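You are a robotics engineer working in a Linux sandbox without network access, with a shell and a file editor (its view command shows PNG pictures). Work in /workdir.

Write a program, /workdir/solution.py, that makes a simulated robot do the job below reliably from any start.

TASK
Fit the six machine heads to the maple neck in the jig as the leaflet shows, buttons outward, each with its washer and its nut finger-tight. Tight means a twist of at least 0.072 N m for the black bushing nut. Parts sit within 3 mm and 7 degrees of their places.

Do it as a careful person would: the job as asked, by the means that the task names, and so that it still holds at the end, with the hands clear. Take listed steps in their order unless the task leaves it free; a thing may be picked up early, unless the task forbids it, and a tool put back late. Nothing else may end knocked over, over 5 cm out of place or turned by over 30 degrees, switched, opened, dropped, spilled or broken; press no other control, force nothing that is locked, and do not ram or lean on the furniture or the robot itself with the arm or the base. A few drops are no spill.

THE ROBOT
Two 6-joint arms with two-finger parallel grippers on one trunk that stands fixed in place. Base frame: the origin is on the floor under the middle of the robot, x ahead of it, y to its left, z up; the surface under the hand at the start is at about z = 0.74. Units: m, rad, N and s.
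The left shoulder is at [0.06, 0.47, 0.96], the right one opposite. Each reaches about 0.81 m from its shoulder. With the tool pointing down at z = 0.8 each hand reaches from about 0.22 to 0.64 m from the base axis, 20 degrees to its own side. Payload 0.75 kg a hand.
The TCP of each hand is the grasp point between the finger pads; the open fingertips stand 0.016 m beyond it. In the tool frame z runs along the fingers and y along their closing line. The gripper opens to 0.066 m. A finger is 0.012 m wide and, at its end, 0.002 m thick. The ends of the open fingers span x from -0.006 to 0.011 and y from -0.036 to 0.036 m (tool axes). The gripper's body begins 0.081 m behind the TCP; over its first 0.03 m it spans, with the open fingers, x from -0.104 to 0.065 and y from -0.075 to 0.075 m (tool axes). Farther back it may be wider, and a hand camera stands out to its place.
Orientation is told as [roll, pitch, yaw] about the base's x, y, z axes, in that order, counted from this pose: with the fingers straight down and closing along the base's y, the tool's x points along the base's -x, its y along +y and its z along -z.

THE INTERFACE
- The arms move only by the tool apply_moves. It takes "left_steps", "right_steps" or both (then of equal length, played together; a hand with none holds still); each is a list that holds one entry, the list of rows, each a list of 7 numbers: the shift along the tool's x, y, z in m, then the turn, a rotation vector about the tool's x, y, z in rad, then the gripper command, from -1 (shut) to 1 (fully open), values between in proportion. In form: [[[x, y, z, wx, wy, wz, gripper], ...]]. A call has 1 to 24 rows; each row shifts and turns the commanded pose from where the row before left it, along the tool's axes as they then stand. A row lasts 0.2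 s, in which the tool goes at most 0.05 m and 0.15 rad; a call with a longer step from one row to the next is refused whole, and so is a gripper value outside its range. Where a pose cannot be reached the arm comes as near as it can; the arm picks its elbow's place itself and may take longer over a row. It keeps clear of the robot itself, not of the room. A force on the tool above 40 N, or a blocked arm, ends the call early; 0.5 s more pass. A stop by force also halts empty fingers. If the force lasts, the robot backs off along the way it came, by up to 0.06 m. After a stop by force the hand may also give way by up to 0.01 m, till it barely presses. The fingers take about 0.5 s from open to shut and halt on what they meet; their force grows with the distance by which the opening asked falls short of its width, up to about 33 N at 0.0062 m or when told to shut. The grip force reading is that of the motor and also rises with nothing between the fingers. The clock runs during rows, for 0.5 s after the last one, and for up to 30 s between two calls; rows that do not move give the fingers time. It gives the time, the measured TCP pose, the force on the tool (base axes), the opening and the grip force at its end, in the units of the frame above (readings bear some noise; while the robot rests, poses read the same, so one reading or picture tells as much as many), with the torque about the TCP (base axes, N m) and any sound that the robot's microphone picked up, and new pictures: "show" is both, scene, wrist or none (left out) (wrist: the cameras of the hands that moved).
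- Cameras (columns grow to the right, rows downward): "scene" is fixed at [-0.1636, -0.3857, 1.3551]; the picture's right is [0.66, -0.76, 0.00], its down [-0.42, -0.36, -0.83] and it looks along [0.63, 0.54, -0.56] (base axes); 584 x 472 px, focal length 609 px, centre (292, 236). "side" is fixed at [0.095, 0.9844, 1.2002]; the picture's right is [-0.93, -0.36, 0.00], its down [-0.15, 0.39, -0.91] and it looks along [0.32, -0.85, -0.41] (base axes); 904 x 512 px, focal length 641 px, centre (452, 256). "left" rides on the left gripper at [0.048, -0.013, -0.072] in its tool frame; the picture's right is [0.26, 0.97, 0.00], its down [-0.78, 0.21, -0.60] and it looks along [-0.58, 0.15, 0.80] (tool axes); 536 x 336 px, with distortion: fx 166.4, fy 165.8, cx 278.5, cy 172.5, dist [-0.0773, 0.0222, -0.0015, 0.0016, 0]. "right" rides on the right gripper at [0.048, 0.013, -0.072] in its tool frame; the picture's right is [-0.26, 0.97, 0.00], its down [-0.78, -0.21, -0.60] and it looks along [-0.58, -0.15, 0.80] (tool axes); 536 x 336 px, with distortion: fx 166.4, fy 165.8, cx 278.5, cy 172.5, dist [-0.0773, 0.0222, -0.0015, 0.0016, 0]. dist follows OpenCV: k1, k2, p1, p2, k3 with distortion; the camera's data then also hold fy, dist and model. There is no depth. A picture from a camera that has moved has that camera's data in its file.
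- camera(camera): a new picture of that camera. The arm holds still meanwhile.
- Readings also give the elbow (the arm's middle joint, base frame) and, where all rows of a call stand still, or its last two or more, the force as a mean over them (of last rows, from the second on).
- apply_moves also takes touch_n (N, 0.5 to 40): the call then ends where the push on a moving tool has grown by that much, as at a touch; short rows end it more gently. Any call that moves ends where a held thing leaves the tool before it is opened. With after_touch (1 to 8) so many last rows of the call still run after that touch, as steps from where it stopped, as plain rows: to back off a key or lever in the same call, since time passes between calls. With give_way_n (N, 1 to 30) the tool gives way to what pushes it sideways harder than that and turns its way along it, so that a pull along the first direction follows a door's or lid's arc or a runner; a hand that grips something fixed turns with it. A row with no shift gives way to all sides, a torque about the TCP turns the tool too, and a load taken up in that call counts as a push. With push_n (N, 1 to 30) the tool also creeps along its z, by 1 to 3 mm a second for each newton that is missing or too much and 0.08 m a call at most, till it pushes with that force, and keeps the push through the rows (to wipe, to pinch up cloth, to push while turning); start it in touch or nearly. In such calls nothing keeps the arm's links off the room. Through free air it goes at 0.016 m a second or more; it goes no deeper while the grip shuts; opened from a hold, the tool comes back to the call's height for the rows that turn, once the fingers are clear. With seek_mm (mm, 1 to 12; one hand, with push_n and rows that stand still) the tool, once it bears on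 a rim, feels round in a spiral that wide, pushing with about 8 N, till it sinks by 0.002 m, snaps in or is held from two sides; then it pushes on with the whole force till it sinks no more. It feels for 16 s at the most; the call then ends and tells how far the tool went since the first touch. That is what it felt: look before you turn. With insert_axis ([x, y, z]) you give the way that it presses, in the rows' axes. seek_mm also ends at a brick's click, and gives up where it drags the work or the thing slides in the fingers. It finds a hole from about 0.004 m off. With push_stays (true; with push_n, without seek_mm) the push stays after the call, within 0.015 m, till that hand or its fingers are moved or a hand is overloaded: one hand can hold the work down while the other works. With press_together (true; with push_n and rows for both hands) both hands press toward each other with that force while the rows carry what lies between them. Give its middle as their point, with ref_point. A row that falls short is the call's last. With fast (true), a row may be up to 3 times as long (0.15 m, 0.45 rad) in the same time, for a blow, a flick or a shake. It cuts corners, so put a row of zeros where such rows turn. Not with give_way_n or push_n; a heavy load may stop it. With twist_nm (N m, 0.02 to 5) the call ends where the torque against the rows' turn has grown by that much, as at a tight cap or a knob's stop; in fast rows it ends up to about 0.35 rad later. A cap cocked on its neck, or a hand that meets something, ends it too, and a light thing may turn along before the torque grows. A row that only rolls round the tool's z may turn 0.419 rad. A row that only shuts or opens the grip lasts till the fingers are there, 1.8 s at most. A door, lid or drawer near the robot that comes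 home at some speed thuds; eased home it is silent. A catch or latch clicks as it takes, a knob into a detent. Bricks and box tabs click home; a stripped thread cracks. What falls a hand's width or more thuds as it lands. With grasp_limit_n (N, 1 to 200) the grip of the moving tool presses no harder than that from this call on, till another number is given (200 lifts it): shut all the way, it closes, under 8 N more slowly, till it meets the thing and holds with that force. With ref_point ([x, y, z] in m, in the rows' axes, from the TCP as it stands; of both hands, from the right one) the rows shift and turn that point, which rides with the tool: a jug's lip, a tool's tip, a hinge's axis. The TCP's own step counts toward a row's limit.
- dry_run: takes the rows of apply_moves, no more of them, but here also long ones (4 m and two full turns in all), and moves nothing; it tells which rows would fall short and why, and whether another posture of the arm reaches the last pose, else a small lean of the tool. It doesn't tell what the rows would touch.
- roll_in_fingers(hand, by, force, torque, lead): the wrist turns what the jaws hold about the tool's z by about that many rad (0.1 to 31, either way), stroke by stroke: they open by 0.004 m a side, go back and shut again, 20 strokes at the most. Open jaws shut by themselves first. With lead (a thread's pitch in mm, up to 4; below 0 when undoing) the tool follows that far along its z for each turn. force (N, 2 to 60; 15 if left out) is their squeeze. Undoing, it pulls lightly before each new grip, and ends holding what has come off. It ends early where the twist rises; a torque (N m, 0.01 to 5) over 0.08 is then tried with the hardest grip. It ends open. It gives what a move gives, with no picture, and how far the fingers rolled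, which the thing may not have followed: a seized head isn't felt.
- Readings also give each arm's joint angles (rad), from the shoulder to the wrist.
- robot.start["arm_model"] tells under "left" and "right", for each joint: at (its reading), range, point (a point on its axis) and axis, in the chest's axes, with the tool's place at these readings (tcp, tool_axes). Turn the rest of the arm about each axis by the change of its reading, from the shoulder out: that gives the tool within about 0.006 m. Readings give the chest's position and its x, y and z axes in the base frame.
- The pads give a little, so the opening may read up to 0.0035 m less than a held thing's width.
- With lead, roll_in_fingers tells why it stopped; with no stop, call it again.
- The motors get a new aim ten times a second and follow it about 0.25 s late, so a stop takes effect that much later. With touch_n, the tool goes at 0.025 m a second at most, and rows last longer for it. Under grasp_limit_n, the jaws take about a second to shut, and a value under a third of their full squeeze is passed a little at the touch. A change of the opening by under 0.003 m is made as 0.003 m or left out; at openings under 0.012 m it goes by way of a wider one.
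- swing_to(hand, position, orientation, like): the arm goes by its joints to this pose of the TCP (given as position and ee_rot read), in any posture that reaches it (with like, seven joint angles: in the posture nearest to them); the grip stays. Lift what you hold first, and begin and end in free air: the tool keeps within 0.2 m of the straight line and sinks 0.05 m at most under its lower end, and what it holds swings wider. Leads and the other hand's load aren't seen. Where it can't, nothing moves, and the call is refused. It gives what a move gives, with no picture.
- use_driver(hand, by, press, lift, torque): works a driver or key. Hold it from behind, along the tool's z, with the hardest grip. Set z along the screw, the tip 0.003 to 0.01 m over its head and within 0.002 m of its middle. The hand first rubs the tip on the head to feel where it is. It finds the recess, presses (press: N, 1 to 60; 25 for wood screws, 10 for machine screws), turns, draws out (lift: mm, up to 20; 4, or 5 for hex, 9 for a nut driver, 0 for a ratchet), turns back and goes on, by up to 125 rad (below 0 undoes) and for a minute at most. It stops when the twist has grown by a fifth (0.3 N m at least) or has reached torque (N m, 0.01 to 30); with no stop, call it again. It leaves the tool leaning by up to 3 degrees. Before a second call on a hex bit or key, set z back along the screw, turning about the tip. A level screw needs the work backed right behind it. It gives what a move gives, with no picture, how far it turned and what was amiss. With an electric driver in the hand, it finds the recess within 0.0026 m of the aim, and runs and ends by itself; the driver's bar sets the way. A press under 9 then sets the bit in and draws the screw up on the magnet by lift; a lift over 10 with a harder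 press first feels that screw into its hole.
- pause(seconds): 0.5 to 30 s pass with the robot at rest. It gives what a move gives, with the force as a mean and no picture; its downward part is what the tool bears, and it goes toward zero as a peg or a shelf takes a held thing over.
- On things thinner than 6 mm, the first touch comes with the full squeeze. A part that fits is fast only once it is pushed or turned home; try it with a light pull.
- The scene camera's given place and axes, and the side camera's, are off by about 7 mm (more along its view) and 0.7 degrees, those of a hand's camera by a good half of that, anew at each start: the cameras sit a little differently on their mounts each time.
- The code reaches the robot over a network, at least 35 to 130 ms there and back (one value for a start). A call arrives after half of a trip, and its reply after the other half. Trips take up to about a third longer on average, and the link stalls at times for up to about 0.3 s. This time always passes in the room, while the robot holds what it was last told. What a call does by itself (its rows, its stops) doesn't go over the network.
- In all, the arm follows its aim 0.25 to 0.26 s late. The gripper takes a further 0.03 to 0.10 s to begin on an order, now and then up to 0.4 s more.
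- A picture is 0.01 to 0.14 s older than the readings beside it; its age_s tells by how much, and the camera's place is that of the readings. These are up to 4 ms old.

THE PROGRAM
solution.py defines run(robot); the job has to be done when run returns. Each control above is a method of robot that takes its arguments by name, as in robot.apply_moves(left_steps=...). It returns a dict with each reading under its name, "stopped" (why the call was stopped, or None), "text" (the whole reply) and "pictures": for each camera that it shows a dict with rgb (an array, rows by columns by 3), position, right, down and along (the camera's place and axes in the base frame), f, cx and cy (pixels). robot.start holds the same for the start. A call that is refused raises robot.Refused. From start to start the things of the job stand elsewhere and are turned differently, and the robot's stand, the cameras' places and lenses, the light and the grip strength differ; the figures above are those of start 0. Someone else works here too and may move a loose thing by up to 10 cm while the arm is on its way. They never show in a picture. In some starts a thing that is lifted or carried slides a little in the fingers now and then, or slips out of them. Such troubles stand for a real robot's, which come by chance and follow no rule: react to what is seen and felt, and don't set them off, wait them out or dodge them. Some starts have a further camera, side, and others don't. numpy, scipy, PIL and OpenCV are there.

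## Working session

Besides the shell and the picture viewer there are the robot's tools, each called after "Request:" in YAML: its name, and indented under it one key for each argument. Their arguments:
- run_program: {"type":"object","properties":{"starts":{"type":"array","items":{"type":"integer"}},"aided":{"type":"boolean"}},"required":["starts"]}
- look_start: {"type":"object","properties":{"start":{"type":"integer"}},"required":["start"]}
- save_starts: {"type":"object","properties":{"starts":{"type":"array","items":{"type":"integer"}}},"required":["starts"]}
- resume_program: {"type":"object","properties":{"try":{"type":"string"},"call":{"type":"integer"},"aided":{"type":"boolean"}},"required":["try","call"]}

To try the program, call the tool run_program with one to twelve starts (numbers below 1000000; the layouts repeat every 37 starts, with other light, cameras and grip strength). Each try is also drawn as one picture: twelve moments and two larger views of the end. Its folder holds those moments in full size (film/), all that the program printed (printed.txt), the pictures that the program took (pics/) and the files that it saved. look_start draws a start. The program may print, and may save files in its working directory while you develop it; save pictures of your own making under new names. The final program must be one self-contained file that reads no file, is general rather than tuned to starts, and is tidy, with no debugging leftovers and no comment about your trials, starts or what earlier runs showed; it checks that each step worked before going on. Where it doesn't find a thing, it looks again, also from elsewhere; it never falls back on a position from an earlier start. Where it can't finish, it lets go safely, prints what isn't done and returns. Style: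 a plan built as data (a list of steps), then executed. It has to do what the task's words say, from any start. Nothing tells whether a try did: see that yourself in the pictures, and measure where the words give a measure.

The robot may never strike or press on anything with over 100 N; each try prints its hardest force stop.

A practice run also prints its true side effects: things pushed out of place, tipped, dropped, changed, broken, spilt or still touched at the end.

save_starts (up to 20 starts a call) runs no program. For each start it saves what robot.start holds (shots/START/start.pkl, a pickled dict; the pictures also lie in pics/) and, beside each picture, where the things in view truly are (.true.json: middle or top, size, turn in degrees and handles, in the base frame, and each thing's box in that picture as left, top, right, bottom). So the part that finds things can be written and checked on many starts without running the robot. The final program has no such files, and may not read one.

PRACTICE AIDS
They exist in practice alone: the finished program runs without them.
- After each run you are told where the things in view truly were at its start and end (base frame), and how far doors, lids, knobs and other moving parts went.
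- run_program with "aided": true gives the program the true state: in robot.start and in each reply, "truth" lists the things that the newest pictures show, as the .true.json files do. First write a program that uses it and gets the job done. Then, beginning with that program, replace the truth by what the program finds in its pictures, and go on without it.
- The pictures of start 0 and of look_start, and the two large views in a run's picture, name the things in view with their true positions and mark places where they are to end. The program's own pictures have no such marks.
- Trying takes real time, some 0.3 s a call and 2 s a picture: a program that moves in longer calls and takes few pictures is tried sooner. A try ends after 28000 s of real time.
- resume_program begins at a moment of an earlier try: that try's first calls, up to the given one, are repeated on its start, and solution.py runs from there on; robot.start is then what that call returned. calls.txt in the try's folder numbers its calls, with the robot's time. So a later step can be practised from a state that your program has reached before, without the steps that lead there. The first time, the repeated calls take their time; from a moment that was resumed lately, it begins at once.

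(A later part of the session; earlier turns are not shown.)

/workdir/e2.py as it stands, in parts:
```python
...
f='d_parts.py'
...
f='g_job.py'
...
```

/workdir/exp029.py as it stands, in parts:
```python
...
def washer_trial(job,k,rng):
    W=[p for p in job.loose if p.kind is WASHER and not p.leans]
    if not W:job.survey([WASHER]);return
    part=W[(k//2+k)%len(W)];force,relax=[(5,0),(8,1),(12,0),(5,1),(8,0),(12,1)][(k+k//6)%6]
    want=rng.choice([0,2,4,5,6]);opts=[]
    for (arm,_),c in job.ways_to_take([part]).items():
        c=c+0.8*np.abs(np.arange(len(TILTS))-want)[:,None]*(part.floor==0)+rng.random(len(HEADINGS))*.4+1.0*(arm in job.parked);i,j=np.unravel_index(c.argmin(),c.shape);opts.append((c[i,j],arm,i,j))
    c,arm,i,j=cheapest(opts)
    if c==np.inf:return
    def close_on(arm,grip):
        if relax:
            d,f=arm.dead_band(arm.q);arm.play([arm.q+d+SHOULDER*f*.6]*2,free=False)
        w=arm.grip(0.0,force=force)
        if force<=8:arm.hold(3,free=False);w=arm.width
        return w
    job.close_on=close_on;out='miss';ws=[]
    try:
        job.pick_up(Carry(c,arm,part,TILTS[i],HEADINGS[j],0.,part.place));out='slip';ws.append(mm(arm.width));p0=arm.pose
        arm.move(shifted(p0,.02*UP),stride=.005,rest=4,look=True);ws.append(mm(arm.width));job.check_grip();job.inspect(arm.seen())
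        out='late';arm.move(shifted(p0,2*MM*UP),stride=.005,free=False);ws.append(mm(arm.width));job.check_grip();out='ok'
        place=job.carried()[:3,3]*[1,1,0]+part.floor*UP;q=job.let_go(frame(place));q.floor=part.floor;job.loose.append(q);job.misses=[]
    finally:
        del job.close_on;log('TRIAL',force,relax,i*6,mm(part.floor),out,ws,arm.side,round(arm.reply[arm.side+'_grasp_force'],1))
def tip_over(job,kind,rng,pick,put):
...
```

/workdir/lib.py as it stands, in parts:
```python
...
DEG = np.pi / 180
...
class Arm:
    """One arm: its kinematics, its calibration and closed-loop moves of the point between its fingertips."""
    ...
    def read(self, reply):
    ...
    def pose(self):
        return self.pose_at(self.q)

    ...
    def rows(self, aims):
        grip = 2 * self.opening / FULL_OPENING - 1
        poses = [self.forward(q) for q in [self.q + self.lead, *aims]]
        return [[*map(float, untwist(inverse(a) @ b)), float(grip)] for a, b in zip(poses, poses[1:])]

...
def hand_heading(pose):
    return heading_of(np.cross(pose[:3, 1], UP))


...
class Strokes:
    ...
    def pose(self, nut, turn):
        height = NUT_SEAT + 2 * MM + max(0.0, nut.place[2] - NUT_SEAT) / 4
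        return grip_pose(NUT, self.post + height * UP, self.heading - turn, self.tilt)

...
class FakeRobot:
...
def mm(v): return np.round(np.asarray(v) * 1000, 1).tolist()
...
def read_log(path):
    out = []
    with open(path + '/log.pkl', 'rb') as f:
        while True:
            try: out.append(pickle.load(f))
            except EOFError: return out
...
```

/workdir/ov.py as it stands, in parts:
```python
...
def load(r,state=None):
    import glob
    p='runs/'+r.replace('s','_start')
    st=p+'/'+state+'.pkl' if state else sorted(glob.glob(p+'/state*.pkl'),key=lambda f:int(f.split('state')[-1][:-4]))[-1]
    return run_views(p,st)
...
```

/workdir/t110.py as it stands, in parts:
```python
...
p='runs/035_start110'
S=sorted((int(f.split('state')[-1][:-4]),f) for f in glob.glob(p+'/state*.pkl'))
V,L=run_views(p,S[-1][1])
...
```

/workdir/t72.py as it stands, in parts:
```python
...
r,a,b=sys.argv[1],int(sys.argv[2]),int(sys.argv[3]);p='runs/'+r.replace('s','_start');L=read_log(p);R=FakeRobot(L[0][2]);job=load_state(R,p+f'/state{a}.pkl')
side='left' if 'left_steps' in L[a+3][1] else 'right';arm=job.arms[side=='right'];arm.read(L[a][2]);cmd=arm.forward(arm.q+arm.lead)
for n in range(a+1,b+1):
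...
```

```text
truly, at the end (base frame, m): maple guitar neck middle [0.611, 0.193, 0.778], turned -90.0 degrees; black machine head middle [0.574, -0.003, 0.775], turned 90.0 degrees; steel washer middle [0.589, -0.004, 0.78], turned 33.0 degrees; black machine head middle [0.574, -0.087, 0.775], turned 90.0 degrees; steel washer middle [0.633, -0.087, 0.78], turned 73.0 degrees; black machine head middle [0.649, -0.003, 0.775], turned -90.0 degrees; steel washer middle [0.589, -0.046, 0.78], turned 104.0 degrees; black machine head middle [0.649, -0.087, 0.775], turned -90.0 degrees; steel washer middle [0.633, -0.045, 0.78], turned 63.0 degrees; black machine head middle [0.574, -0.045, 0.775], turned 90.0 degrees; steel washer middle [0.589, -0.087, 0.78], turned 82.0 degrees; black machine head middle [0.649, -0.045, 0.775], turned -90.0 degrees; steel washer middle [0.633, -0.003, 0.78], turned 149.0 degrees; black bushing nut middle [0.516, -0.028, 0.743], turned 179.0 degrees; black bushing nut middle [0.452, 0.184, 0.743], turned -155.0 degrees; black bushing nut middle [0.531, 0.121, 0.743], turned -150.0 degrees
py", line 963, in steel_round
    log('  steel', len(washer), len(maple), len(washer) and len(maple) and round(np.percentile(washer, 25) / np.median(maple), 2))
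    ~~~^^^^^^^^^^^^^^^^^^^^^^^^^^^^^^^^^^^^^^^^^^^^^^^^^^^^^^^^^^^^^^^^^^^^^^^^^^^^^^^^^^^^^^^^^^^^^^^^^^^^^^^^^^^^^^^^^^^^^^^^^^^
  File "solution.py", line 2499, in log
    if time.time()-began>1440:raise RuntimeError('real time is up')
                              ^^^^^^^^^^^^^^^^^^^^^^^^^^^^^^^^^^^^^
RuntimeError: real time is up
                                                                                                                                                                                                                                                                                                                                                                                                                                                                                                                                                                                                                                                                                                                                                                                                                                                                                                                                                                                                                                                                                                                                                                                                                                                                                                                                                                                                                                                                                                                                                                                                                                                                                                                                                                                                                                                                                                                                                                                                                                                                                .

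start 229: the program ran to its end; ended at 1443 s after 613 calls; force stops 0; side effects: none; picture: runs/037_start229/film.png
truly, at the start (base frame, m): maple guitar neck middle [0.735, 0.256, 0.753], turned -89.0 degrees; black machine head middle [0.565, 0.598, 0.763], turned -127.0 degrees; steel washer middle [0.531, 0.184, 0.741], turned 79.0 degrees; black machine head middle [0.486, 0.253, 0.763], turned -166.0 degrees; steel washer middle [0.49, 0.005, 0.741], turned 89.0 degrees; black machine head middle [0.507, 0.347, 0.763], turned -26.0 degrees; steel washer middle [0.486, 0.118, 0.741], turned 111.0 degrees; black machine head middle [0.423, 0.254, 0.763], turned -79.0 degrees; steel washer middle [0.488, -0.068, 0.741], turned 95.0 degrees; black machine head middle [0.441, 0.425, 0.763], turned 102.0 degrees; steel washer middle [0.43, -0.046, 0.741], turned 88.0 degrees; black machine head middle [0.5, 0.457, 0.763], turned -8.0 degrees; steel washer middle [0.49, -0.186, 0.741], turned 60.0 degrees; black bushing nut middle [0.516, -0.029, 0.743], turned 179.0 degrees; black bushing nut middle [0.452, 0.184, 0.743], turned -155.0 degrees; black bushing nut middle [0.531, 0.121, 0.743], turned -150.0 degrees
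truly, at the end (base frame, m): maple guitar neck middle [0.613, 0.194, 0.778], turned -90.0 degrees; black machine head middle [0.575, -0.004, 0.775], turned 91.0 degrees; steel washer middle [0.531, 0.184, 0.741], turned 79.0 degrees; black machine head middle [0.575, -0.046, 0.775], turned 92.0 degrees; steel washer middle [0.634, -0.087, 0.78], turned 53.0 degrees; black machine head middle [0.65, -0.003, 0.775], turned -91.0 degrees; steel washer middle [0.51, -0.002, 0.742], turned 77.0 degrees; black machine head middle [0.65, -0.088, 0.775], turned -92.0 degrees; steel washer middle [0.634, -0.046, 0.78], turned 50.0 degrees; black machine head middle [0.575, -0.087, 0.775], turned 90.0 degrees; steel washer middle [0.43, -0.046, 0.741], turned 88.0 degrees; black machine head middle [0.65, -0.046, 0.775], turned -92.0 degrees; steel washer middle [0.511, -0.006, 0.741], turned 149.0 degrees; black bushing nut middle [0.516, -0.029, 0.743], turned 179.0 degrees; black bushing nut middle [0.452, 0.184, 0.743], turned -155.0 degrees; black bushing nut middle [0.531, 0.121, 0.743], turned -150.0 degrees
seen if apart(p.place, place) < 0.05 or p.quality < 0.9])
    ~~~^^^^^^^^^^^^^^^^^^^^^^^^^^^^^^^^^^^^^^^^^^^^^^^^^^^^^^^^^^^^^^^^^^^^^^^^^^^^^^^^^^^^^^^^^^^^^^^^^^^^^^^^^^^^^^^^^^^^^^^^^^^^^^^^^^^^^^^^^^^^^^^^^^^^^^^^^^^^^^^^^^^^^^^^^^^^^^^^^^^^^^^^^^^^^^^^^^^^^^^^^^^^^^^^^^^^^^^^^^^^^^^^^^
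  File "solution.py", line 2499, in log
    if time.time()-began>1440:raise RuntimeError('real time is up')
                              ^^^^^^^^^^^^^^^^^^^^^^^^^^^^^^^^^^^^^
RuntimeError: real time is up
                                                                                                                                                                                                                                                                                                                                                                                                                                                                                                                                                                                                                                                                                                                                                                                                                                                                                                                                                                                                                                                                                                                                                                                                                                                                                                                                                                                                                                                                                                                                                                                                                                                                                                                                                                                                                                                                                                                                                                                                                                                                                .

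start 266: the program ran to its end; ended at 1443 s after 672 calls; force stops 0; side effects: nt washer1 is still touched; picture: runs/037_start266/film.png
truly, at the start (base frame, m): maple guitar neck middle [0.735, 0.256, 0.753], turned -89.0 degrees; black machine head middle [0.565, 0.598, 0.763], turned -127.0 degrees; steel washer middle [0.531, 0.184, 0.741], turned 79.0 degrees; black machine head middle [0.486, 0.253, 0.763], turned -166.0 degrees; steel washer middle [0.49, 0.005, 0.741], turned 89.0 degrees; black machine head middle [0.507, 0.347, 0.763], turned -26.0 degrees; steel washer middle [0.486, 0.118, 0.741], turned 111.0 degrees; black machine head middle [0.423, 0.254, 0.763], turned -79.0 degrees; steel washer middle [0.488, -0.068, 0.741], turned 95.0 degrees; black machine head middle [0.441, 0.425, 0.763], turned 102.0 degrees; steel washer middle [0.43, -0.046, 0.741], turned 88.0 degrees; black machine head middle [0.5, 0.457, 0.763], turned -8.0 degrees; steel washer middle [0.49, -0.186, 0.741], turned 60.0 degrees; black bushing nut middle [0.516, -0.029, 0.743], turned 179.0 degrees; black bushing nut middle [0.452, 0.184, 0.743], turned -155.0 degrees; black bushing nut middle [0.531, 0.121, 0.743], turned -150.0 degrees
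truly, at the end (base frame, m): maple guitar neck middle [0.613, 0.193, 0.778], turned -90.0 degrees; black machine head middle [0.575, -0.003, 0.775], turned 90.0 degrees; steel washer middle [0.531, 0.184, 0.741], turned 79.0 degrees; black machine head middle [0.574, -0.045, 0.775], turned 90.0 degrees; steel washer middle [0.588, -0.087, 0.798], turned -7.0 degrees; black machine head middle [0.65, -0.003, 0.775], turned -90.0 degrees; steel washer middle [0.635, -0.003, 0.78], turned 68.0 degrees; black machine head middle [0.65, -0.087, 0.775], turned -90.0 degrees; steel washer middle [0.634, -0.088, 0.78], turned 52.0 degrees; black machine head middle [0.574, -0.087, 0.775], turned 90.0 degrees; steel washer middle [0.43, -0.046, 0.741], turned 88.0 degrees; black machine head middle [0.65, -0.045, 0.775], turned -90.0 degrees; steel washer middle [0.634, -0.046, 0.78], turned 103.0 degrees; black bushing nut middle [0.516, -0.029, 0.743], turned 179.0 degrees; black bushing nut middle [0.452, 0.184, 0.743], turned -155.0 degrees; black bushing nut middle [0.531, 0.121, 0.743], turned -150.0 degrees
^^^^^^^^^^^^^^^^^^^^^^^^^^^^^^^^^^^^^^^^^^
  File "solution.py", line 394, in swoop
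    log('   swoop', _, mm(self.pose[:3, 3] - goal[:3, 3]), np.round(effect @ (self.q - target), 1)[:2])
    ~~~^^^^^^^^^^^^^^^^^^^^^^^^^^^^^^^^^^^^^^^^^^^^^^^^^^^^^^^^^^^^^^^^^^^^^^^^^^^^^^^^^^^^^^^^^^^^^^^^
  File "solution.py", line 2499, in log
    if time.time()-began>1440:raise RuntimeError('real time is up')
                              ^^^^^^^^^^^^^^^^^^^^^^^^^^^^^^^^^^^^^
RuntimeError: real time is up
                                                                                                                                                                                                                                                                                                                                                                                                                                                                                                                                                                                                                                                                                                                                                                                                                                                                                                                                                                                                                                                                                                                                                                                                                                                                                                                                                                                                                                                                                                                                                                                                                                                                                                                                                                                                                                                                                                                                                                                                                                                                  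              .

start 303: the program ran to its end; ended at 1390 s after 707 calls; force stops 0; side effects: nt washer2 is still touched; picture: runs/037_start303/film.png
truly, at the start (base frame, m): maple guitar neck middle [0.735, 0.256, 0.753], turned -89.0 degrees; black machine head middle [0.565, 0.598, 0.763], turned -127.0 degrees; steel washer middle [0.531, 0.184, 0.741], turned 79.0 degrees; black machine head middle [0.486, 0.253, 0.763], turned -166.0 degrees; steel washer middle [0.49, 0.005, 0.741], turned 89.0 degrees; black machine head middle [0.507, 0.347, 0.763], turned -26.0 degrees; steel washer middle [0.486, 0.118, 0.741], turned 111.0 degrees; black machine head middle [0.423, 0.254, 0.763], turned -79.0 degrees; steel washer middle [0.488, -0.068, 0.741], turned 95.0 degrees; black machine head middle [0.441, 0.425, 0.763], turned 102.0 degrees; steel washer middle [0.43, -0.046, 0.741], turned 88.0 degrees; black machine head middle [0.5, 0.457, 0.763], turned -8.0 degrees; steel washer middle [0.49, -0.186, 0.741], turned 60.0 degrees; black bushing nut middle [0.516, -0.029, 0.743], turned 179.0 degrees; black bushing nut middle [0.452, 0.184, 0.743], turned -155.0 degrees; black bushing nut middle [0.531, 0.121, 0.743], turned -150.0 degrees
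truly, at the end (base frame, m): maple guitar neck middle [0.612, 0.193, 0.778], turned -90.0 degrees; black machine head middle [0.574, -0.004, 0.775], turned 90.0 degrees; steel washer middle [0.531, 0.184, 0.741], turned 79.0 degrees; black machine head middle [0.574, -0.087, 0.775], turned 89.0 degrees; steel washer middle [0.635, -0.003, 0.78], turned 20.0 degrees; black machine head middle [0.65, -0.003, 0.775], turned -91.0 degrees; steel washer middle [0.589, -0.046, 0.818], turned 106.0 degrees; black machine head middle [0.65, -0.088, 0.775], turned -90.0 degrees; steel washer middle [0.634, -0.087, 0.78], turned 52.0 degrees; black machine head middle [0.574, -0.045, 0.775], turned 90.0 degrees; steel washer middle [0.59, -0.087, 0.78], turned 126.0 degrees; black machine head middle [0.65, -0.045, 0.775], turned -90.0 degrees; steel washer middle [0.635, -0.046, 0.78], turned 150.0 degrees; black bushing nut middle [0.516, -0.029, 0.743], turned 179.0 degrees; black bushing nut middle [0.452, 0.184, 0.743], turned -155.0 degrees; black bushing nut middle [0.531, 0.121, 0.743], turned -150.0 degrees
name, best.place))
    ~~~^^^^^^^^^^^^^^^^^^^^^^^^^^^^^^^^^^^^^^^^^^^^^^^^^^^^^^^^^^^^^^^^^^^^^^^^^^^^^^^^^^^^^^^^^^^^^^^^^^^^^^^^^^^^^^^^^^^^^^^^^^^^^^^^^^^^^^^^^^^^^^^^^^^^^^^^^^^^^^^^^^^^^^^^^^^^^^^^^^^^^^^^^^^^^^^^^^^^^^^^^^^^^^^^^^^^^^^^^^^^^^^^^^^^^^^^^^^^^^^^^^^^^^^^^^^^^^^^^^^^^^^^^
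  File "solution.py", line 2499, in log
    if time.time()-began>1440:raise RuntimeError('real time is up')
                              ^^^^^^^^^^^^^^^^^^^^^^^^^^^^^^^^^^^^^
RuntimeError: real time is up
                                                                                                                                                                                                                                                                                                                                                                                                                                                                                                                                                                                                                                                                                                                                                                                                                                                                                                                                                                                                                                                                                                                                                                                                                                                                                                                                                                                                                                                                                                                                                                                                                                                                                                                                                                                                                                                                                                                                                                                                                                                                                .

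start 340: the program ran to its end; ended at 1428 s after 724 calls; force stops 0; side effects: none; picture: runs/037_start340/film.png
truly, at the start (base frame, m): maple guitar neck middle [0.735, 0.256, 0.753], turned -89.0 degrees; black machine head middle [0.565, 0.598, 0.763], turned -127.0 degrees; steel washer middle [0.531, 0.184, 0.741], turned 79.0 degrees; black machine head middle [0.486, 0.253, 0.763], turned -166.0 degrees; steel washer middle [0.49, 0.005, 0.741], turned 89.0 degrees; black machine head middle [0.507, 0.347, 0.763], turned -26.0 degrees; steel washer middle [0.486, 0.118, 0.741], turned 111.0 degrees; black machine head middle [0.423, 0.254, 0.763], turned -79.0 degrees; steel washer middle [0.488, -0.068, 0.741], turned 95.0 degrees; black machine head middle [0.441, 0.425, 0.763], turned 102.0 degrees; steel washer middle [0.43, -0.046, 0.741], turned 88.0 degrees; black machine head middle [0.5, 0.457, 0.763], turned -8.0 degrees; steel washer middle [0.49, -0.186, 0.741], turned 60.0 degrees; black bushing nut middle [0.516, -0.029, 0.743], turned 179.0 degrees; black bushing nut middle [0.452, 0.184, 0.743], turned -155.0 degrees; black bushing nut middle [0.531, 0.121, 0.743], turned -150.0 degrees
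truly, at the end (base frame, m): maple guitar neck middle [0.612, 0.193, 0.778], turned -90.0 degrees; black machine head middle [0.575, -0.003, 0.775], turned 90.0 degrees; steel washer middle [0.59, -0.046, 0.78], turned 17.0 degrees; black machine head middle [0.575, -0.087, 0.775], turned 90.0 degrees; steel washer middle [0.635, -0.088, 0.78], turned 75.0 degrees; black machine head middle [0.65, -0.045, 0.775], turned -90.0 degrees; steel washer middle [0.591, -0.088, 0.78], turned 82.0 degrees; black machine head middle [0.65, -0.087, 0.775], turned -90.0 degrees; steel washer middle [0.635, -0.046, 0.78], turned 50.0 degrees; black machine head middle [0.575, -0.045, 0.775], turned 90.0 degrees; steel washer middle [0.491, -0.042, 0.741], turned -28.0 degrees; black machine head middle [0.65, -0.003, 0.775], turned -90.0 degrees; steel washer middle [0.635, -0.004, 0.78], turned 149.0 degrees; black bushing nut middle [0.516, -0.029, 0.743], turned 179.0 degrees; black bushing nut middle [0.452, 0.184, 0.743], turned -155.0 degrees; black bushing nut middle [0.531, 0.121, 0.743], turned -150.0 degrees
seen if apart(p.place, place) < 0.05 or p.quality < 0.9])
    ~~~^^^^^^^^^^^^^^^^^^^^^^^^^^^^^^^^^^^^^^^^^^^^^^^^^^^^^^^^^^^^^^^^^^^^^^^^^^^^^^^^^^^^^^^^^^^^^^^^^^^^^^^^^^^^^^^^^^^^^^^^^^^^^^^^^^^^^^^^^^^^^^^^^^^^^^^^^^^^^^^^^^^^^^^^^^^^^^^^^^^^^^^^^^^^^^^^^^^^^^^^^^^^^^^^^^^^^^^^^^^^^^^^^^
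  File "solution.py", line 2499, in log
    if time.time()-began>1440:raise RuntimeError('real time is up')
                              ^^^^^^^^^^^^^^^^^^^^^^^^^^^^^^^^^^^^^
RuntimeError: real time is up
                                                                                                                                                                                                                                                                                                                                                                                                                                                                                                                                                                                                                                                                                                                                                                                                                                                                                                                                                                                                                                                                                                                                                                                                                                                                                                                                                                                                                                                                                                                                                                                                                                                                                                                                                                                                                                                                                                                                                                                                                                                                                .

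start 171: the program ran to its end; ended at 1192 s after 639 calls; force stops 0; side effects: none; picture: runs/037_start171/film.png
truly, at the start (base frame, m): maple guitar neck middle [0.689, 0.128, 0.753], turned -89.0 degrees; black machine head middle [0.461, 0.344, 0.763], turned 12.0 degrees; steel washer middle [0.408, 0.163, 0.741], turned 83.0 degrees; black machine head middle [0.441, 0.546, 0.763], turned -73.0 degrees; steel washer middle [0.48, -0.066, 0.741], turned 79.0 degrees; black machine head middle [0.394, 0.387, 0.763], turned 117.0 degrees; steel washer middle [0.414, 0.046, 0.741], turned 93.0 degrees; black machine head middle [0.451, 0.261, 0.763], turned -23.0 degrees; steel washer middle [0.467, -0.131, 0.741], turned 66.0 degrees; black machine head middle [0.363, 0.325, 0.763], turned 140.0 degrees; steel washer middle [0.491, -0.172, 0.741], turned 109.0 degrees; black machine head middle [0.449, 0.18, 0.763], turned -169.0 degrees; steel washer middle [0.467, -0.221, 0.741], turned 72.0 degrees; black bushing nut middle [0.457, 0.1, 0.743], turned 77.0 degrees; black bushing nut middle [0.448, -0.183, 0.743], turned 1.0 degrees; black bushing nut middle [0.454, 0.011, 0.743], turned 128.0 degrees
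truly, at the end (base frame, m): maple guitar neck middle [0.561, 0.144, 0.778], turned -90.0 degrees; black machine head middle [0.525, -0.053, 0.775], turned 89.0 degrees; steel washer middle [0.54, -0.054, 0.78], turned -158.0 degrees; black machine head middle [0.599, -0.095, 0.775], turned -90.0 degrees; steel washer middle [0.584, -0.053, 0.78], turned 128.0 degrees; black machine head middle [0.524, -0.095, 0.775], turned 89.0 degrees; steel washer middle [0.54, -0.095, 0.78], turned 106.0 degrees; black machine head middle [0.599, -0.053, 0.775], turned -90.0 degrees; steel washer middle [0.584, -0.137, 0.78], turned 40.0 degrees; black machine head middle [0.524, -0.137, 0.775], turned 90.0 degrees; steel washer middle [0.54, -0.137, 0.78], turned 82.0 degrees; black machine head middle [0.6, -0.137, 0.775], turned -89.0 degrees; steel washer middle [0.584, -0.095, 0.78], turned 59.0 degrees; black bushing nut middle [0.457, 0.1, 0.743], turned 77.0 degrees; black bushing nut middle [0.448, -0.183, 0.743], turned 1.0 degrees; black bushing nut middle [0.454, 0.011, 0.743], turned 128.0 degrees
 -164.0, 20)
[620]   steel 12 20 1.47
[620]   on post washer [0.3, -0.0, 38.5] -6 0.8 ([-26.4, 44.5, 39.7], -158.0, 0)
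[632]    swoop 5 [0.6, 0.5, 5.2] [-0.8 -0.9]
[635]   touch [-1.8, -1.4, 0.5] [-0.1 -4.4 -1.2]
[636]   touch [-1.9, -1.5, 0.4] [ 0.2 -5.5 -3.1]
[636]   pressed 18 37 [-1.9, -1.5, 0.4] [ 0.2 -5.5 -3.1] ([-26.4, 44.5, 39.7], -158.0, 0)
[639]   steel 17 21 1.47
[639]   on post washer [-0.0, -0.6, 38.5] 17 0.79 ([-27.4, 43.6, 39.7], -158.0, 0)
 1192 s  fit washer 6: done
UNDONE []
                                                                                                                                                                                                                                                                                                                                                                                                                                                                                                                                                                                                                                                                                                                                                                                                                                                                                                                                                                                                                                                                                                                                                                                                                                                                                                                                                                                                                                                                                                                                                                                                                                                                                                                                                                                                                                                                                                                                                                                                                                                                                .

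start 165: the program ran to its end; ended at 1314 s after 631 calls; force stops 0; side effects: none; picture: runs/037_start165/film.png
truly, at the start (base frame, m): maple guitar neck middle [0.671, 0.176, 0.753], turned -88.0 degrees; black machine head middle [0.462, 0.351, 0.763], turned -17.0 degrees; steel washer middle [0.463, 0.062, 0.741], turned 118.0 degrees; black machine head middle [0.448, 0.24, 0.763], turned 98.0 degrees; steel washer middle [0.438, 0.017, 0.741], turned 89.0 degrees; black machine head middle [0.427, 0.442, 0.763], turned -26.0 degrees; steel washer middle [0.398, 0.019, 0.749], turned 90.0 degrees; black machine head middle [0.408, 0.286, 0.763], turned -82.0 degrees; steel washer middle [0.398, -0.042, 0.749], turned 94.0 degrees; black machine head middle [0.486, 0.144, 0.763], turned 16.0 degrees; steel washer middle [0.398, -0.077, 0.749], turned 90.0 degrees; black machine head middle [0.369, 0.179, 0.763], turned 95.0 degrees; steel washer middle [0.495, -0.165, 0.741], turned 69.0 degrees; black bushing nut middle [0.396, 0.224, 0.743], turned -94.0 degrees; black bushing nut middle [0.435, 0.145, 0.743], turned 17.0 degrees; black bushing nut middle [0.451, -0.027, 0.743], turned 119.0 degrees
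truly, at the end (base frame, m): maple guitar neck middle [0.562, 0.193, 0.778], turned -90.0 degrees; black machine head middle [0.6, -0.003, 0.775], turned -89.0 degrees; steel washer middle [0.584, -0.045, 0.78], turned 111.0 degrees; black machine head middle [0.524, -0.087, 0.775], turned 90.0 degrees; steel washer middle [0.584, -0.087, 0.78], turned 62.0 degrees; black machine head middle [0.6, -0.045, 0.775], turned -90.0 degrees; steel washer middle [0.541, -0.045, 0.78], turned 114.0 degrees; black machine head middle [0.6, -0.087, 0.775], turned -89.0 degrees; steel washer middle [0.54, -0.003, 0.78], turned 112.0 degrees; black machine head middle [0.524, -0.003, 0.775], turned 90.0 degrees; steel washer middle [0.54, -0.088, 0.78], turned 133.0 degrees; black machine head middle [0.524, -0.045, 0.775], turned 90.0 degrees; steel washer middle [0.584, -0.003, 0.78], turned 159.0 degrees; black bushing nut middle [0.396, 0.224, 0.743], turned -94.0 degrees; black bushing nut middle [0.435, 0.145, 0.743], turned 17.0 degrees; black bushing nut middle [0.451, -0.027, 0.743], turned 119.0 degrees
, 0, 0] [('nut', [-208.2, 87.0, -0.1], np.float64(0.85), '')]
 1293 s  recover: done
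[619] == fit washer 6 1293 real 1391
[624]    swoop 3 [1.3, 1.3, 8.3] [-0.2 -0.2]
[627]   touch [-1.7, -2.1, 0.6] [-0.1 -4.2 -0.9]
[628]   touch [-1.7, -2.1, 0.5] [-0.1 -4.  -1.4]
[628]   pressed 30 45 [-1.7, -2.1, 0.5] [-0.1 -4.  -1.4] ([-22.4, 45.7, 39.5], 112.0, 0)
[631]   steel 13 20 1.39
[631]   on post washer [-0.5, 0.2, 38.5] -5 0.89 ([-22.4, 45.7, 39.5], 112.0, 0)
 1314 s  fit washer 6: done
UNDONE []
                                                                                                                                                                                                                                                                                                                                                                                                                                                                                                                                                                                                                                                                                                                                                                                                                                                                                                                                                                                                                                                                                                                                                                                                                                                                                                                                                                                                                                                                                                                                                                                                                                                                                                                                                                                                                                                                                                                                                                                                                                                                   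             .
```

```bash
cd /workdir; cp solution_036.py solution.py; for s in 118 155 192 229 266 303 340 171 165; do echo "#### $s"; awk '/== fit washer 1/{p=1} p' runs/037_start$s/printed.txt | sed 's/np.float64//g' | grep -E "carry|  tip|in hand|CHECK|RAISED| s  fit|centred|pressed" | python3 -c "
import sys,re
out=''
for l in sys.stdin:
    l=l.strip()
    if 'carry' in l:
        m=re.search(r'washer \S+ (\w)\w+ (\d+)',l);out+=f' |{m[1]}{m[2]}' if m else ' |other'
    elif ' tip ' in l:out+=' tip'+l.split()[2]
    elif 'in hand' in l:
        m=re.search(r'in hand \[([^,]*),.*\] \(?([\d.]+)\)? [\d.]+ \[[^\]]*\]',l);out+=f' h{m[1]}/q{m[2]}'
    elif 'CHECK' in l:
        p=l.split();m=re.search(r', (\d+)\)$',l);out+=f' C{p[2]}:t{m[1] if m else None}'
    elif 'RAISED' in l:
        m=re.search(r', (\d+)\)$',l);out+=f' R:t{m[1] if m else None}'
    elif 'pressed' in l:out+=' P'
    elif ' s  fit' in l:print(l.split('s  fit washer ')[1][:36].ljust(12),out);out=''
print('..',out)
"; done
```

```text
#### 118
1: done       |r30 tip0 h2.4/q0.9 C0:t1
2: done       |r36 tip6 h1.2/q0.95 C1:t7 P
3: the right arm was stopped: stoppe  |r36 tip12
3: the left arm was stopped: stopped  |l36 tip12
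3: done       P
4: hooked     |r24 tip0 h-1.3/q0.89 C3:t65 R:t65 h-0.8/q0.45
4: done       h3.8/q0.43 |r24 tip0 h2.9/q0.55 C3:t0 P
5: the fingers missed the washer  |r30
5: done       |l12 h0.8/q0.96 |r30 tip0 h1.1/q0.8 C4:t0
6: no washer is found within reach 
6: hooked     |r36 tip0 h3.7/q0.77 C5:t24 R:t23 h-0.7/q0.45
#### 155
1: done       |r30 tip0 h4.8/q0.84 C0:t0
2: done       |r36 tip6 h0.4/q0.95 C1:t6
3: done       |r36 tip12 h0.9/q0.98 C2:t13 P
4: hooked     |r24 tip0 h2.0/q0.6 C3:t69 R:t46 h-4.4/q0.33
4: done       h4.0/q0.4 |r24 tip0 h0.4/q0.76 C3:t1 P
5: done       |l12 h-1.3/q0.94 |r30 tip0 h3.0/q0.81 C4:t2 P
6: the left arm was stopped: stopped  |l36 tip6 h-0.6/q0.7
6: done       P
.. 
#### 192
1: done       |r30 tip0 h0.2/q0.87 C0:t0
2: done       |r36 tip6 h-0.0/q1.0 C1:t6 P
3: the right arm was stopped: stoppe  |r36 tip12 h0.3/q0.8
3: done       P
4: hooked     |r24 tip0 h0.7/q0.77 C3:t70 R:t53 h0.3/q0.33
4: done       h4.1/q0.38 |r24 tip0 h-0.6/q0.72 C3:t1
5: the fingers missed the washer  |l12 h1.4/q0.96 |r30
5: done       |r30 tip0 h3.0/q0.74 C4:t1 P
6: the left arm was stopped: stopped  |l36 tip6
..  |r36 tip0 h1.6/q0.87 C5:t180 R:t179 h-0.0/q0.82 h-0.1/q0.89 C5:t180 P |other |other
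#### 229
1: done       |r30 tip0 h3.2/q0.97 C0:t2
2: done       |r36 tip6 h0.6/q0.85 C1:t5 P
3: the right arm was stopped: stoppe  |r36 tip12
3: the left arm was stopped: stopped  |l36 tip12
..  |l36 |other |other |other
#### 266
1: the fingers missed the washer  |r30
1: done       |r30 tip0 h1.9/q0.95 h0.0/q0.92 C0:t2
2: the right arm was stopped: stoppe  |r36 tip6
2: done       |r36 tip6 h1.9/q0.92 C1:t6
3: the left arm was stopped: stopped  |l36 tip12
3: done       |r36 tip12 h2.3/q0.61 C2:t9 P
4: the right arm was stopped: stoppe  |r24 tip0 h0.0/q0.72
4: the washer is not on its post  P
..  |r36 tip0 h1.8/q0.95 |other |other
#### 303
1: the fingers missed the washer  |r30
1: done       |r30 tip0 h1.1/q0.95 C0:t1
2: done       |r36 tip6 h0.8/q1.0 C1:t6
3: the right arm was stopped: stoppe  |r36 tip12
3: done       |r36 tip12 h1.8/q0.81 C2:t10 P
4: hooked     |r24 tip0 h-4.4/q0.93 C3:t27 R:t30 h-1.7/q0.35
4: the washer does not sit well in t  h4.4/q0.22 |r24 tip0 h0.1/q0.48
4: done       h0.5/q0.94 |r24 tip0 h0.3/q0.7 C3:t1
#### 340
1: done       |r30 tip0 h0.2/q0.93 C0:t0
2: done       |r36 tip6 h0.9/q0.64 C1:t6
3: done       |r36 tip12 h1.3/q0.57 C2:t11
4: the fingers missed the washer  |r24
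4: the washer does not sit well in t  |l12 h0.1/q0.8 |r24 tip0 h-0.3/q0.51
4: done       h-0.0/q0.92 |r24 tip0 h0.6/q0.61 C3:t1
5: the right arm was stopped: stoppe  |l12 h-0.1/q0.77 |r30 tip0
5: the washer does not sit well in t  |r30 tip0 h-0.1/q0.5
5: done       h-0.4/q0.79 |r30 tip0 h0.3/q0.63 C4:t1 P
..  |r12 h-0.6/q0.91 |r36 |other |other |other
#### 171
1: done       |r18 tip0 h1.2/q0.62 C0:t1 P
2: done       |r24 tip0 h2.4/q0.8 C1:t3
3: the right arm was stopped: stoppe  |r30 tip0
3: done       |r30 tip0 h3.1/q0.92 C2:t1
4: hooked     |r6 tip0 h-0.1/q0.84 C3:t42 R:t41 h-3.7/q0.27
4: done       h-4.3/q0.19 |r6 tip0 h0.2/q0.72 C3:t0
5: done       |r18 tip0 h1.4/q0.98 C4:t1
6: done       |l36 tip6 h0.2/q0.83 C5:t21 R:t21 h-1.2/q0.63 h-0.2/q0.69 C5:t20 P
.. 
#### 165
1: done       |r24 tip0 h-0.7/q0.83 C0:t0 P
2: done       |r30 tip0 h2.5/q0.9 C1:t7
3: the fingers missed the washer  |r36
3: done       |r36 tip0 h1.2/q0.9 C2:t0
4: hooked     |r12 tip0 h-0.7/q0.87 C3:t37 R:t37 h-3.4/q0.27
4: done       h-3.7/q0.23 |r12 tip0 h0.2/q0.83 C3:t1 P
5: done       |r18 tip0 h-0.2/q0.83 C4:t0 P
6: the right arm was stopped: stoppe  |r24 tip0 h2.0/q0.57
6: done       P
.. Traceback (most recent call last):
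  File "<string>", line 10, in <module>
    m=re.search(r'in hand \[([^,]*),.*\] \(?([\d.]+)\)? [\d.]+ \[[^\]]*\]',l);out+=f' h{m[1]}/q{m[2]}'
                                                                                        ~^^^
TypeError: 'NoneType' object is not subscriptable
Traceback (most recent call last):
  File "<string>", line 10, in <module>
    m=re.search(r'in hand \[([^,]*),.*\] \(?([\d.]+)\)? [\d.]+ \[[^\]]*\]',l);out+=f' h{m[1]}/q{m[2]}'
                                                                                        ~^^^
TypeError: 'NoneType' object is not subscriptable
```

```bash
cd /workdir; cat > t124.py <<'EOF'
from lib import *
import re,glob,sys
for p in sorted(glob.glob(sys.argv[1])):
    txt=open(p+'/printed.txt',errors='ignore').read().replace('np.float64','')
    if 'was stopped' not in txt:continue
    L=read_log(p);st=sorted(glob.glob(p+'/state*.pkl'),key=lambda f:int(f.split('state')[-1][:-4]))[-1];d=pickle.load(open(st,'rb'));R=FakeRobot(L[0][2]);arms={}
    for s,c in zip(('left','right'),d['cal']):
        a=Arm(R,s);a.errors,a.base=c[:2];arms[s]=a
    for n,(name,kw,r) in enumerate(L):
        if n and r.get('stopped'):
            s='left' if 'left_steps' in kw else 'right';a=arms[s]
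            g=[int(m[1]) for m in re.finditer(r'^\[(\d+)\]   gripped',txt,re.M) if int(m[1])<=n][-1]
            gl=re.search(r'^\[%d\]   gripped.*'%g,txt,re.M)[0]
            print(p[5:],n,s,r['stopped'][:70],'|',gl)
            for k in range(g,n+1):
                a.read(L[k][2]);rows=L[k][1].get(s+'_steps')
                if rows:print('    ',k,len(rows[0]),mm(a.pose[:3,3]),'tilt',round(np.arccos(-a.pose[2,2])/DEG),'h',round(hand_heading(a.pose)/DEG),'w',mm(a.width),L[k][2][s+'_grasp_force'])
    del L
EOF
python3 t124.py 'runs/037_start*' | cut -c1-170
```

```text
037_start118 492 right stopped in row 18 (right hand): the held thing left the tool; the comm | [490]   gripped 15.6 [4.5, -0.5, 1.0] [4.5, -2.8, 1.2]
     490 1 [-118.2, -142.1, 3.2] tilt 36 h -52 w 15.6 9.4
     491 3 [-120.4, -143.3, 48.1] tilt 36 h -52 w 15.6 10.0
     492 18 [-99.5, 43.5, 46.5] tilt 48 h 37 w 0.0 24.9
037_start118 510 left stopped in row 19 (left hand): the held thing left the tool; the comma | [506]   gripped 15.6 [5.1, -0.7, -0.1] [4.9, 1.3, 1.1]
     506 1 [-122.8, 160.8, 3.2] tilt 36 h 0 w 15.6 10.4
     507 3 [-123.0, 161.8, 27.5] tilt 36 h 0 w 15.6 9.4
     508 8 [-100.5, 41.5, 29.5] tilt 48 h -37 w 15.6 9.6
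     509 5 [-100.7, 41.9, 113.3] tilt 48 h -38 w 15.6 9.9
     510 21 [23.9, 40.8, 77.2] tilt 48 h -37 w 0.0 25.1
037_start155 658 left stopped in row 4 (left hand): the held thing left the tool; the comman | [651]   gripped 15.7 [4.5, -1.5, -0.0] [4.6, -1.4, 0.7]
     651 1 [-77.5, 229.5, 2.7] tilt 36 h 7 w 15.7 10.1
     652 3 [-78.4, 230.2, 28.4] tilt 36 h 7 w 15.7 9.9
     653 13 [-101.5, 44.0, 28.9] tilt 42 h -37 w 15.7 10.6
     654 5 [-101.8, 45.0, 113.5] tilt 42 h -37 w 15.7 10.6
     655 15 [-21.9, 42.2, 77.9] tilt 42 h -37 w 15.4 11.4
     656 3 [-19.9, 41.9, 66.9] tilt 43 h -37 w 15.4 11.4
     657 1 [-20.5, 40.5, 67.0] tilt 43 h -37 w 15.4 11.2
     658 4 [-23.4, 42.6, 53.7] tilt 42 h -37 w 4.5 11.5
037_start165 615 right stopped in row 2 (right hand): the held thing left the tool; the comma | [600]   gripped 15.8 [4.4, -0.2, 0.1] [5.5, 1.5, -1.6]
     600 1 [-160.4, 3.8, 10.1] tilt 24 h 23 w 15.8 9.5
     601 2 [-160.6, 3.7, 28.3] tilt 24 h 23 w 15.8 9.9
     602 10 [-100.9, 40.9, 27.6] tilt 24 h 45 w 15.8 9.8
     603 5 [-101.4, 40.5, 113.8] tilt 24 h 45 w 15.8 9.9
     604 16 [-20.4, 42.8, 77.9] tilt 24 h 45 w 15.7 9.6
     605 3 [-20.3, 42.5, 69.0] tilt 25 h 45 w 15.7 9.5
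     606 1 [-23.3, 41.0, 65.2] tilt 24 h 45 w 15.8 10.1
     607 1 [-21.8, 42.7, 66.9] tilt 25 h 45 w 15.8 9.6
     608 4 [-22.2, 41.9, 56.1] tilt 24 h 45 w 15.8 10.2
     609 1 [-22.6, 41.5, 56.2] tilt 24 h 45 w 15.8 10.2
     610 1 [-22.6, 41.5, 56.2] tilt 24 h 45 w 15.8 10.1
     611 1 [-22.5, 41.5, 55.9] tilt 24 h 45 w 15.8 10.0
     612 1 [-22.4, 41.4, 55.2] tilt 24 h 45 w 15.8 10.0
     613 1 [-22.5, 41.3, 55.1] tilt 24 h 45 w 15.8 9.7
     614 1 [-23.5, 40.5, 55.5] tilt 24 h 46 w 15.7 10.0
     615 2 [-23.6, 40.6, 55.5] tilt 24 h 45 w 4.9 32.9
037_start171 461 right stopped in row 12 (right hand): the held thing left the tool; the comm | [457]   gripped 15.7 [4.9, -1.7, 0.5] [5.2, -1.1, 0.6]
     457 1 [-78.2, 30.4, 2.8] tilt 30 h 8 w 15.7 9.3
     458 3 [-77.7, 29.2, 30.3] tilt 30 h 8 w 15.7 9.7
     459 11 [-99.5, 45.2, 30.8] tilt 30 h 38 w 15.7 9.9
     460 5 [-100.0, 43.1, 114.1] tilt 30 h 38 w 15.7 10.2
     461 19 [13.9, 46.6, 114.2] tilt 30 h 37 w 0.0 25.5
037_start192 506 right stopped in row 1 (right hand): the held thing left the tool; the comma | [500]   gripped 15.7 [4.6, -0.1, 0.6] [4.3, -0.9, 0.9]
     500 1 [-119.4, -142.6, 3.1] tilt 36 h -52 w 15.7 11.9
     501 3 [-118.9, -142.2, 47.9] tilt 36 h -52 w 15.7 12.6
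     502 18 [-101.3, 43.9, 47.2] tilt 48 h 37 w 15.4 12.3
     503 4 [-101.8, 44.1, 113.1] tilt 47 h 37 w 15.4 12.2
     504 20 [24.4, 42.1, 78.0] tilt 48 h 37 w 15.4 11.9
     505 3 [26.0, 43.6, 70.2] tilt 49 h 37 w 15.4 11.5
     506 1 [26.1, 43.4, 69.8] tilt 49 h 37 w 0.0 9.1
037_start192 701 left stopped in row 5 (left hand): the held thing left the tool; the comman | [698]   gripped 15.7 [3.9, -0.3, 0.6] [3.5, 0.4, 1.1]
     698 1 [-79.2, 227.8, 2.6] tilt 36 h 7 w 15.7 12.8
     699 3 [-80.3, 228.9, 27.5] tilt 36 h 7 w 15.7 12.4
     700 13 [-101.7, 43.3, 28.0] tilt 41 h -38 w 15.7 12.2
     701 5 [-102.2, 43.6, 113.6] tilt 41 h -38 w 0.0 17.2
037_start229 507 right stopped in row 18 (right hand): the held thing left the tool; the comm | [505]   gripped 15.7 [5.3, -0.9, 0.2] [4.8, -1.2, 0.6]
     505 1 [-119.0, -142.6, 3.4] tilt 36 h -52 w 15.7 9.2
     506 3 [-119.2, -143.6, 47.3] tilt 36 h -52 w 15.6 9.6
     507 18 [-100.6, 42.7, 45.4] tilt 48 h 37 w 0.0 25.3
037_start229 526 left stopped in row 8 (left hand): the held thing left the tool; the comman | [524]   gripped 15.7 [5.2, -0.8, -0.4] [4.8, 0.9, 0.7]
     524 1 [-123.1, 161.5, 3.0] tilt 36 h 0 w 15.7 9.3
     525 3 [-122.3, 161.7, 27.4] tilt 36 h 0 w 15.6 9.9
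     526 8 [-101.0, 37.7, 28.6] tilt 48 h -38 w 0.0 22.3
037_start266 351 left stopped in row 6 (left hand): the held thing left the tool; the comman | [293]   gripped 7.9 [11.3, 1.2, 17.1] [11.5, 1.0, 17.0]
     309 24 [-26.9, 104.7, 138.0] tilt 32 h -36 w 65.5 0.1
     310 10 [-23.7, 37.1, 81.5] tilt 39 h -43 w 65.5 0.0
     311 2 [-23.2, 38.1, 95.9] tilt 38 h -43 w 65.5 0.2
     312 8 [48.1, 148.4, 99.5] tilt 39 h -32 w 65.5 0.0
     313 2 [47.0, 149.4, 114.0] tilt 38 h -32 w 65.5 0.1
     314 23 [163.7, 563.6, 50.5] tilt 42 h 7 w 0.0 18.1
     315 4 [159.3, 560.9, 31.6] tilt 41 h 7 w 0.0 17.8
     316 2 [163.3, 560.8, 32.5] tilt 43 h 8 w 0.0 18.3
     317 1 [164.1, 561.1, 33.3] tilt 43 h 8 w 0.0 17.8
     318 4 [162.8, 561.5, 26.0] tilt 43 h 8 w 0.0 17.4
     319 1 [162.0, 559.7, 26.9] tilt 42 h 7 w 0.0 18.2
     320 2 [158.5, 560.1, 19.9] tilt 41 h 8 w 0.0 18.6
     321 2 [158.7, 560.0, 19.7] tilt 41 h 7 w 0.0 18.3
     322 11 [132.1, 559.5, 23.4] tilt 43 h 7 w 0.0 17.8
     323 4 [132.1, 560.6, 73.9] tilt 43 h 8 w 0.0 17.8
     324 3 [131.6, 561.1, 99.7] tilt 43 h 8 w 0.0 18.1
     325 18 [42.0, 139.5, 99.6] tilt 39 h -33 w 65.5 0.0
     326 2 [42.0, 140.1, 117.4] tilt 40 h -33 w 65.5 0.1
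     327 24 [98.3, 583.8, 51.0] tilt 18 h -86 w 65.5 0.0
     328 1 [97.2, 582.3, 48.1] tilt 18 h -87 w 65.5 0.1
     329 4 [98.0, 578.4, 31.3] tilt 18 h -87 w 65.5 0.0
     330 4 [99.9, 578.2, 14.9] tilt 18 h -87 w 65.5 0.1
     331 4 [99.7, 577.7, 9.3] tilt 18 h -86 w 65.8 0.1
     332 1 [99.7, 577.7, 9.0] tilt 18 h -86 w 54.5 22.8
     333 2 [99.1, 577.6, 19.3] tilt 18 h -87 w 54.5 23.1
     334 2 [96.6, 589.4, 20.3] tilt 18 h -87 w 54.5 23.0
     335 6 [97.1, 586.8, 59.4] tilt 18 h -88 w 54.5 23.0
     336 16 [-18.3, 626.4, 61.3] tilt 19 h -78 w 54.5 22.6
     337 3 [-18.7, 628.1, 39.6] tilt 18 h -77 w 54.2 22.7
     338 1 [-18.4, 628.2, 39.4] tilt 18 h -77 w 54.2 22.3
     339 1 [-18.5, 628.4, 39.4] tilt 18 h -78 w 66.0 0.1
     340 4 [-19.3, 631.2, 99.5] tilt 18 h -77 w 66.0 0.0
     341 23 [30.3, 187.7, 116.6] tilt 27 h -31 w 66.0 0.0
     342 22 [63.6, 292.0, 71.2] tilt 34 h -77 w 66.0 0.1
     343 5 [61.5, 291.9, 50.5] tilt 34 h -77 w 66.0 0.1
     344 1 [59.4, 291.6, 46.8] tilt 34 h -77 w 66.0 0.1
     345 4 [60.9, 291.8, 31.4] tilt 34 h -77 w 66.0 0.0
     346 5 [60.5, 291.6, 22.0] tilt 34 h -77 w 66.0 0.1
     347 1 [60.4, 291.4, 21.7] tilt 34 h -77 w 44.2 23.3
     350 1 [61.8, 291.6, 23.1] tilt 34 h -77 w 44.2 23.1
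     351 6 [63.3, 293.9, 71.4] tilt 44 h -75 w 0.0 16.4
037_start266 483 right stopped in row 19 (right hand): the held thing left the tool; the comm | [481]   gripped 15.6 [4.9, -0.8, 0.8] [4.2, -1.1, 0.9]
     481 1 [-119.6, -142.3, 3.6] tilt 36 h -53 w 15.6 10.2
     482 3 [-120.8, -142.8, 29.3] tilt 36 h -53 w 15.6 11.7
     483 19 [-100.1, 1.9, 28.5] tilt 42 h 37 w 0.0 6.2
037_start266 538 left stopped in row 8 (left hand): the held thing left the tool; the comman | [536]   gripped 15.6 [5.4, -0.1, 0.0] [5.3, 1.2, 0.9]
     536 1 [-123.4, 161.3, 3.4] tilt 36 h 0 w 15.6 10.9
     537 3 [-123.4, 162.1, 27.6] tilt 36 h 0 w 15.6 10.7
     538 8 [-100.5, 40.3, 30.3] tilt 48 h -37 w 0.0 4.9
037_start266 634 right stopped in row 1 (right hand): the held thing left the tool; the comma | [623]   gripped 15.6 [4.5, -0.2, 0.6] [4.4, 0.4, 1.4]
     623 1 [-107.3, 58.1, 2.2] tilt 24 h 75 w 15.6 11.1
     624 4 [-109.7, 55.6, 24.2] tilt 23 h 75 w 15.6 11.1
     625 11 [-99.3, -38.4, 29.3] tilt 24 h 38 w 15.6 10.7
     626 5 [-99.3, -39.3, 114.1] tilt 24 h 37 w 15.6 10.9
     627 16 [-15.3, -37.7, 79.5] tilt 24 h 38 w 15.6 10.9
     628 3 [-15.1, -37.4, 66.8] tilt 25 h 38 w 15.6 11.1
     629 1 [-15.3, -36.9, 66.7] tilt 25 h 38 w 15.6 10.6
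     630 4 [-16.3, -37.1, 59.6] tilt 24 h 38 w 15.6 10.9
     631 1 [-15.1, -36.6, 59.1] tilt 25 h 38 w 15.6 10.9
     632 1 [-14.9, -36.5, 58.6] tilt 25 h 38 w 15.6 10.8
     633 1 [-15.5, -37.4, 56.8] tilt 24 h 38 w 15.6 11.7
     634 1 [-18.2, -38.5, 50.0] tilt 23 h 38 w 6.7 15.9
037_start303 551 right stopped in row 9 (right hand): the held thing left the tool; the comma | [548]   gripped 15.6 [5.9, 0.7, 0.0] [5.5, 3.7, 0.1]
     548 1 [-106.9, 59.4, 3.5] tilt 36 h 75 w 15.6 9.7
     549 4 [-106.8, 59.8, 48.2] tilt 36 h 75 w 15.6 10.3
     550 24 [-79.5, 23.6, 42.9] tilt 42 h 40 w 15.6 9.3
     551 9 [-101.0, 43.8, 46.6] tilt 48 h 37 w 0.0 25.7
037_start340 624 right stopped in row 3 (right hand): the held thing left the tool; the comma | [623]   gripped 15.6 [4.2, 0.5, 0.7] [4.2, 2.4, 1.0]
     623 1 [-125.9, 76.2, 2.9] tilt 30 h 37 w 15.6 12.7
     624 3 [-127.1, 74.4, 28.7] tilt 30 h 37 w 0.0 7.5
```

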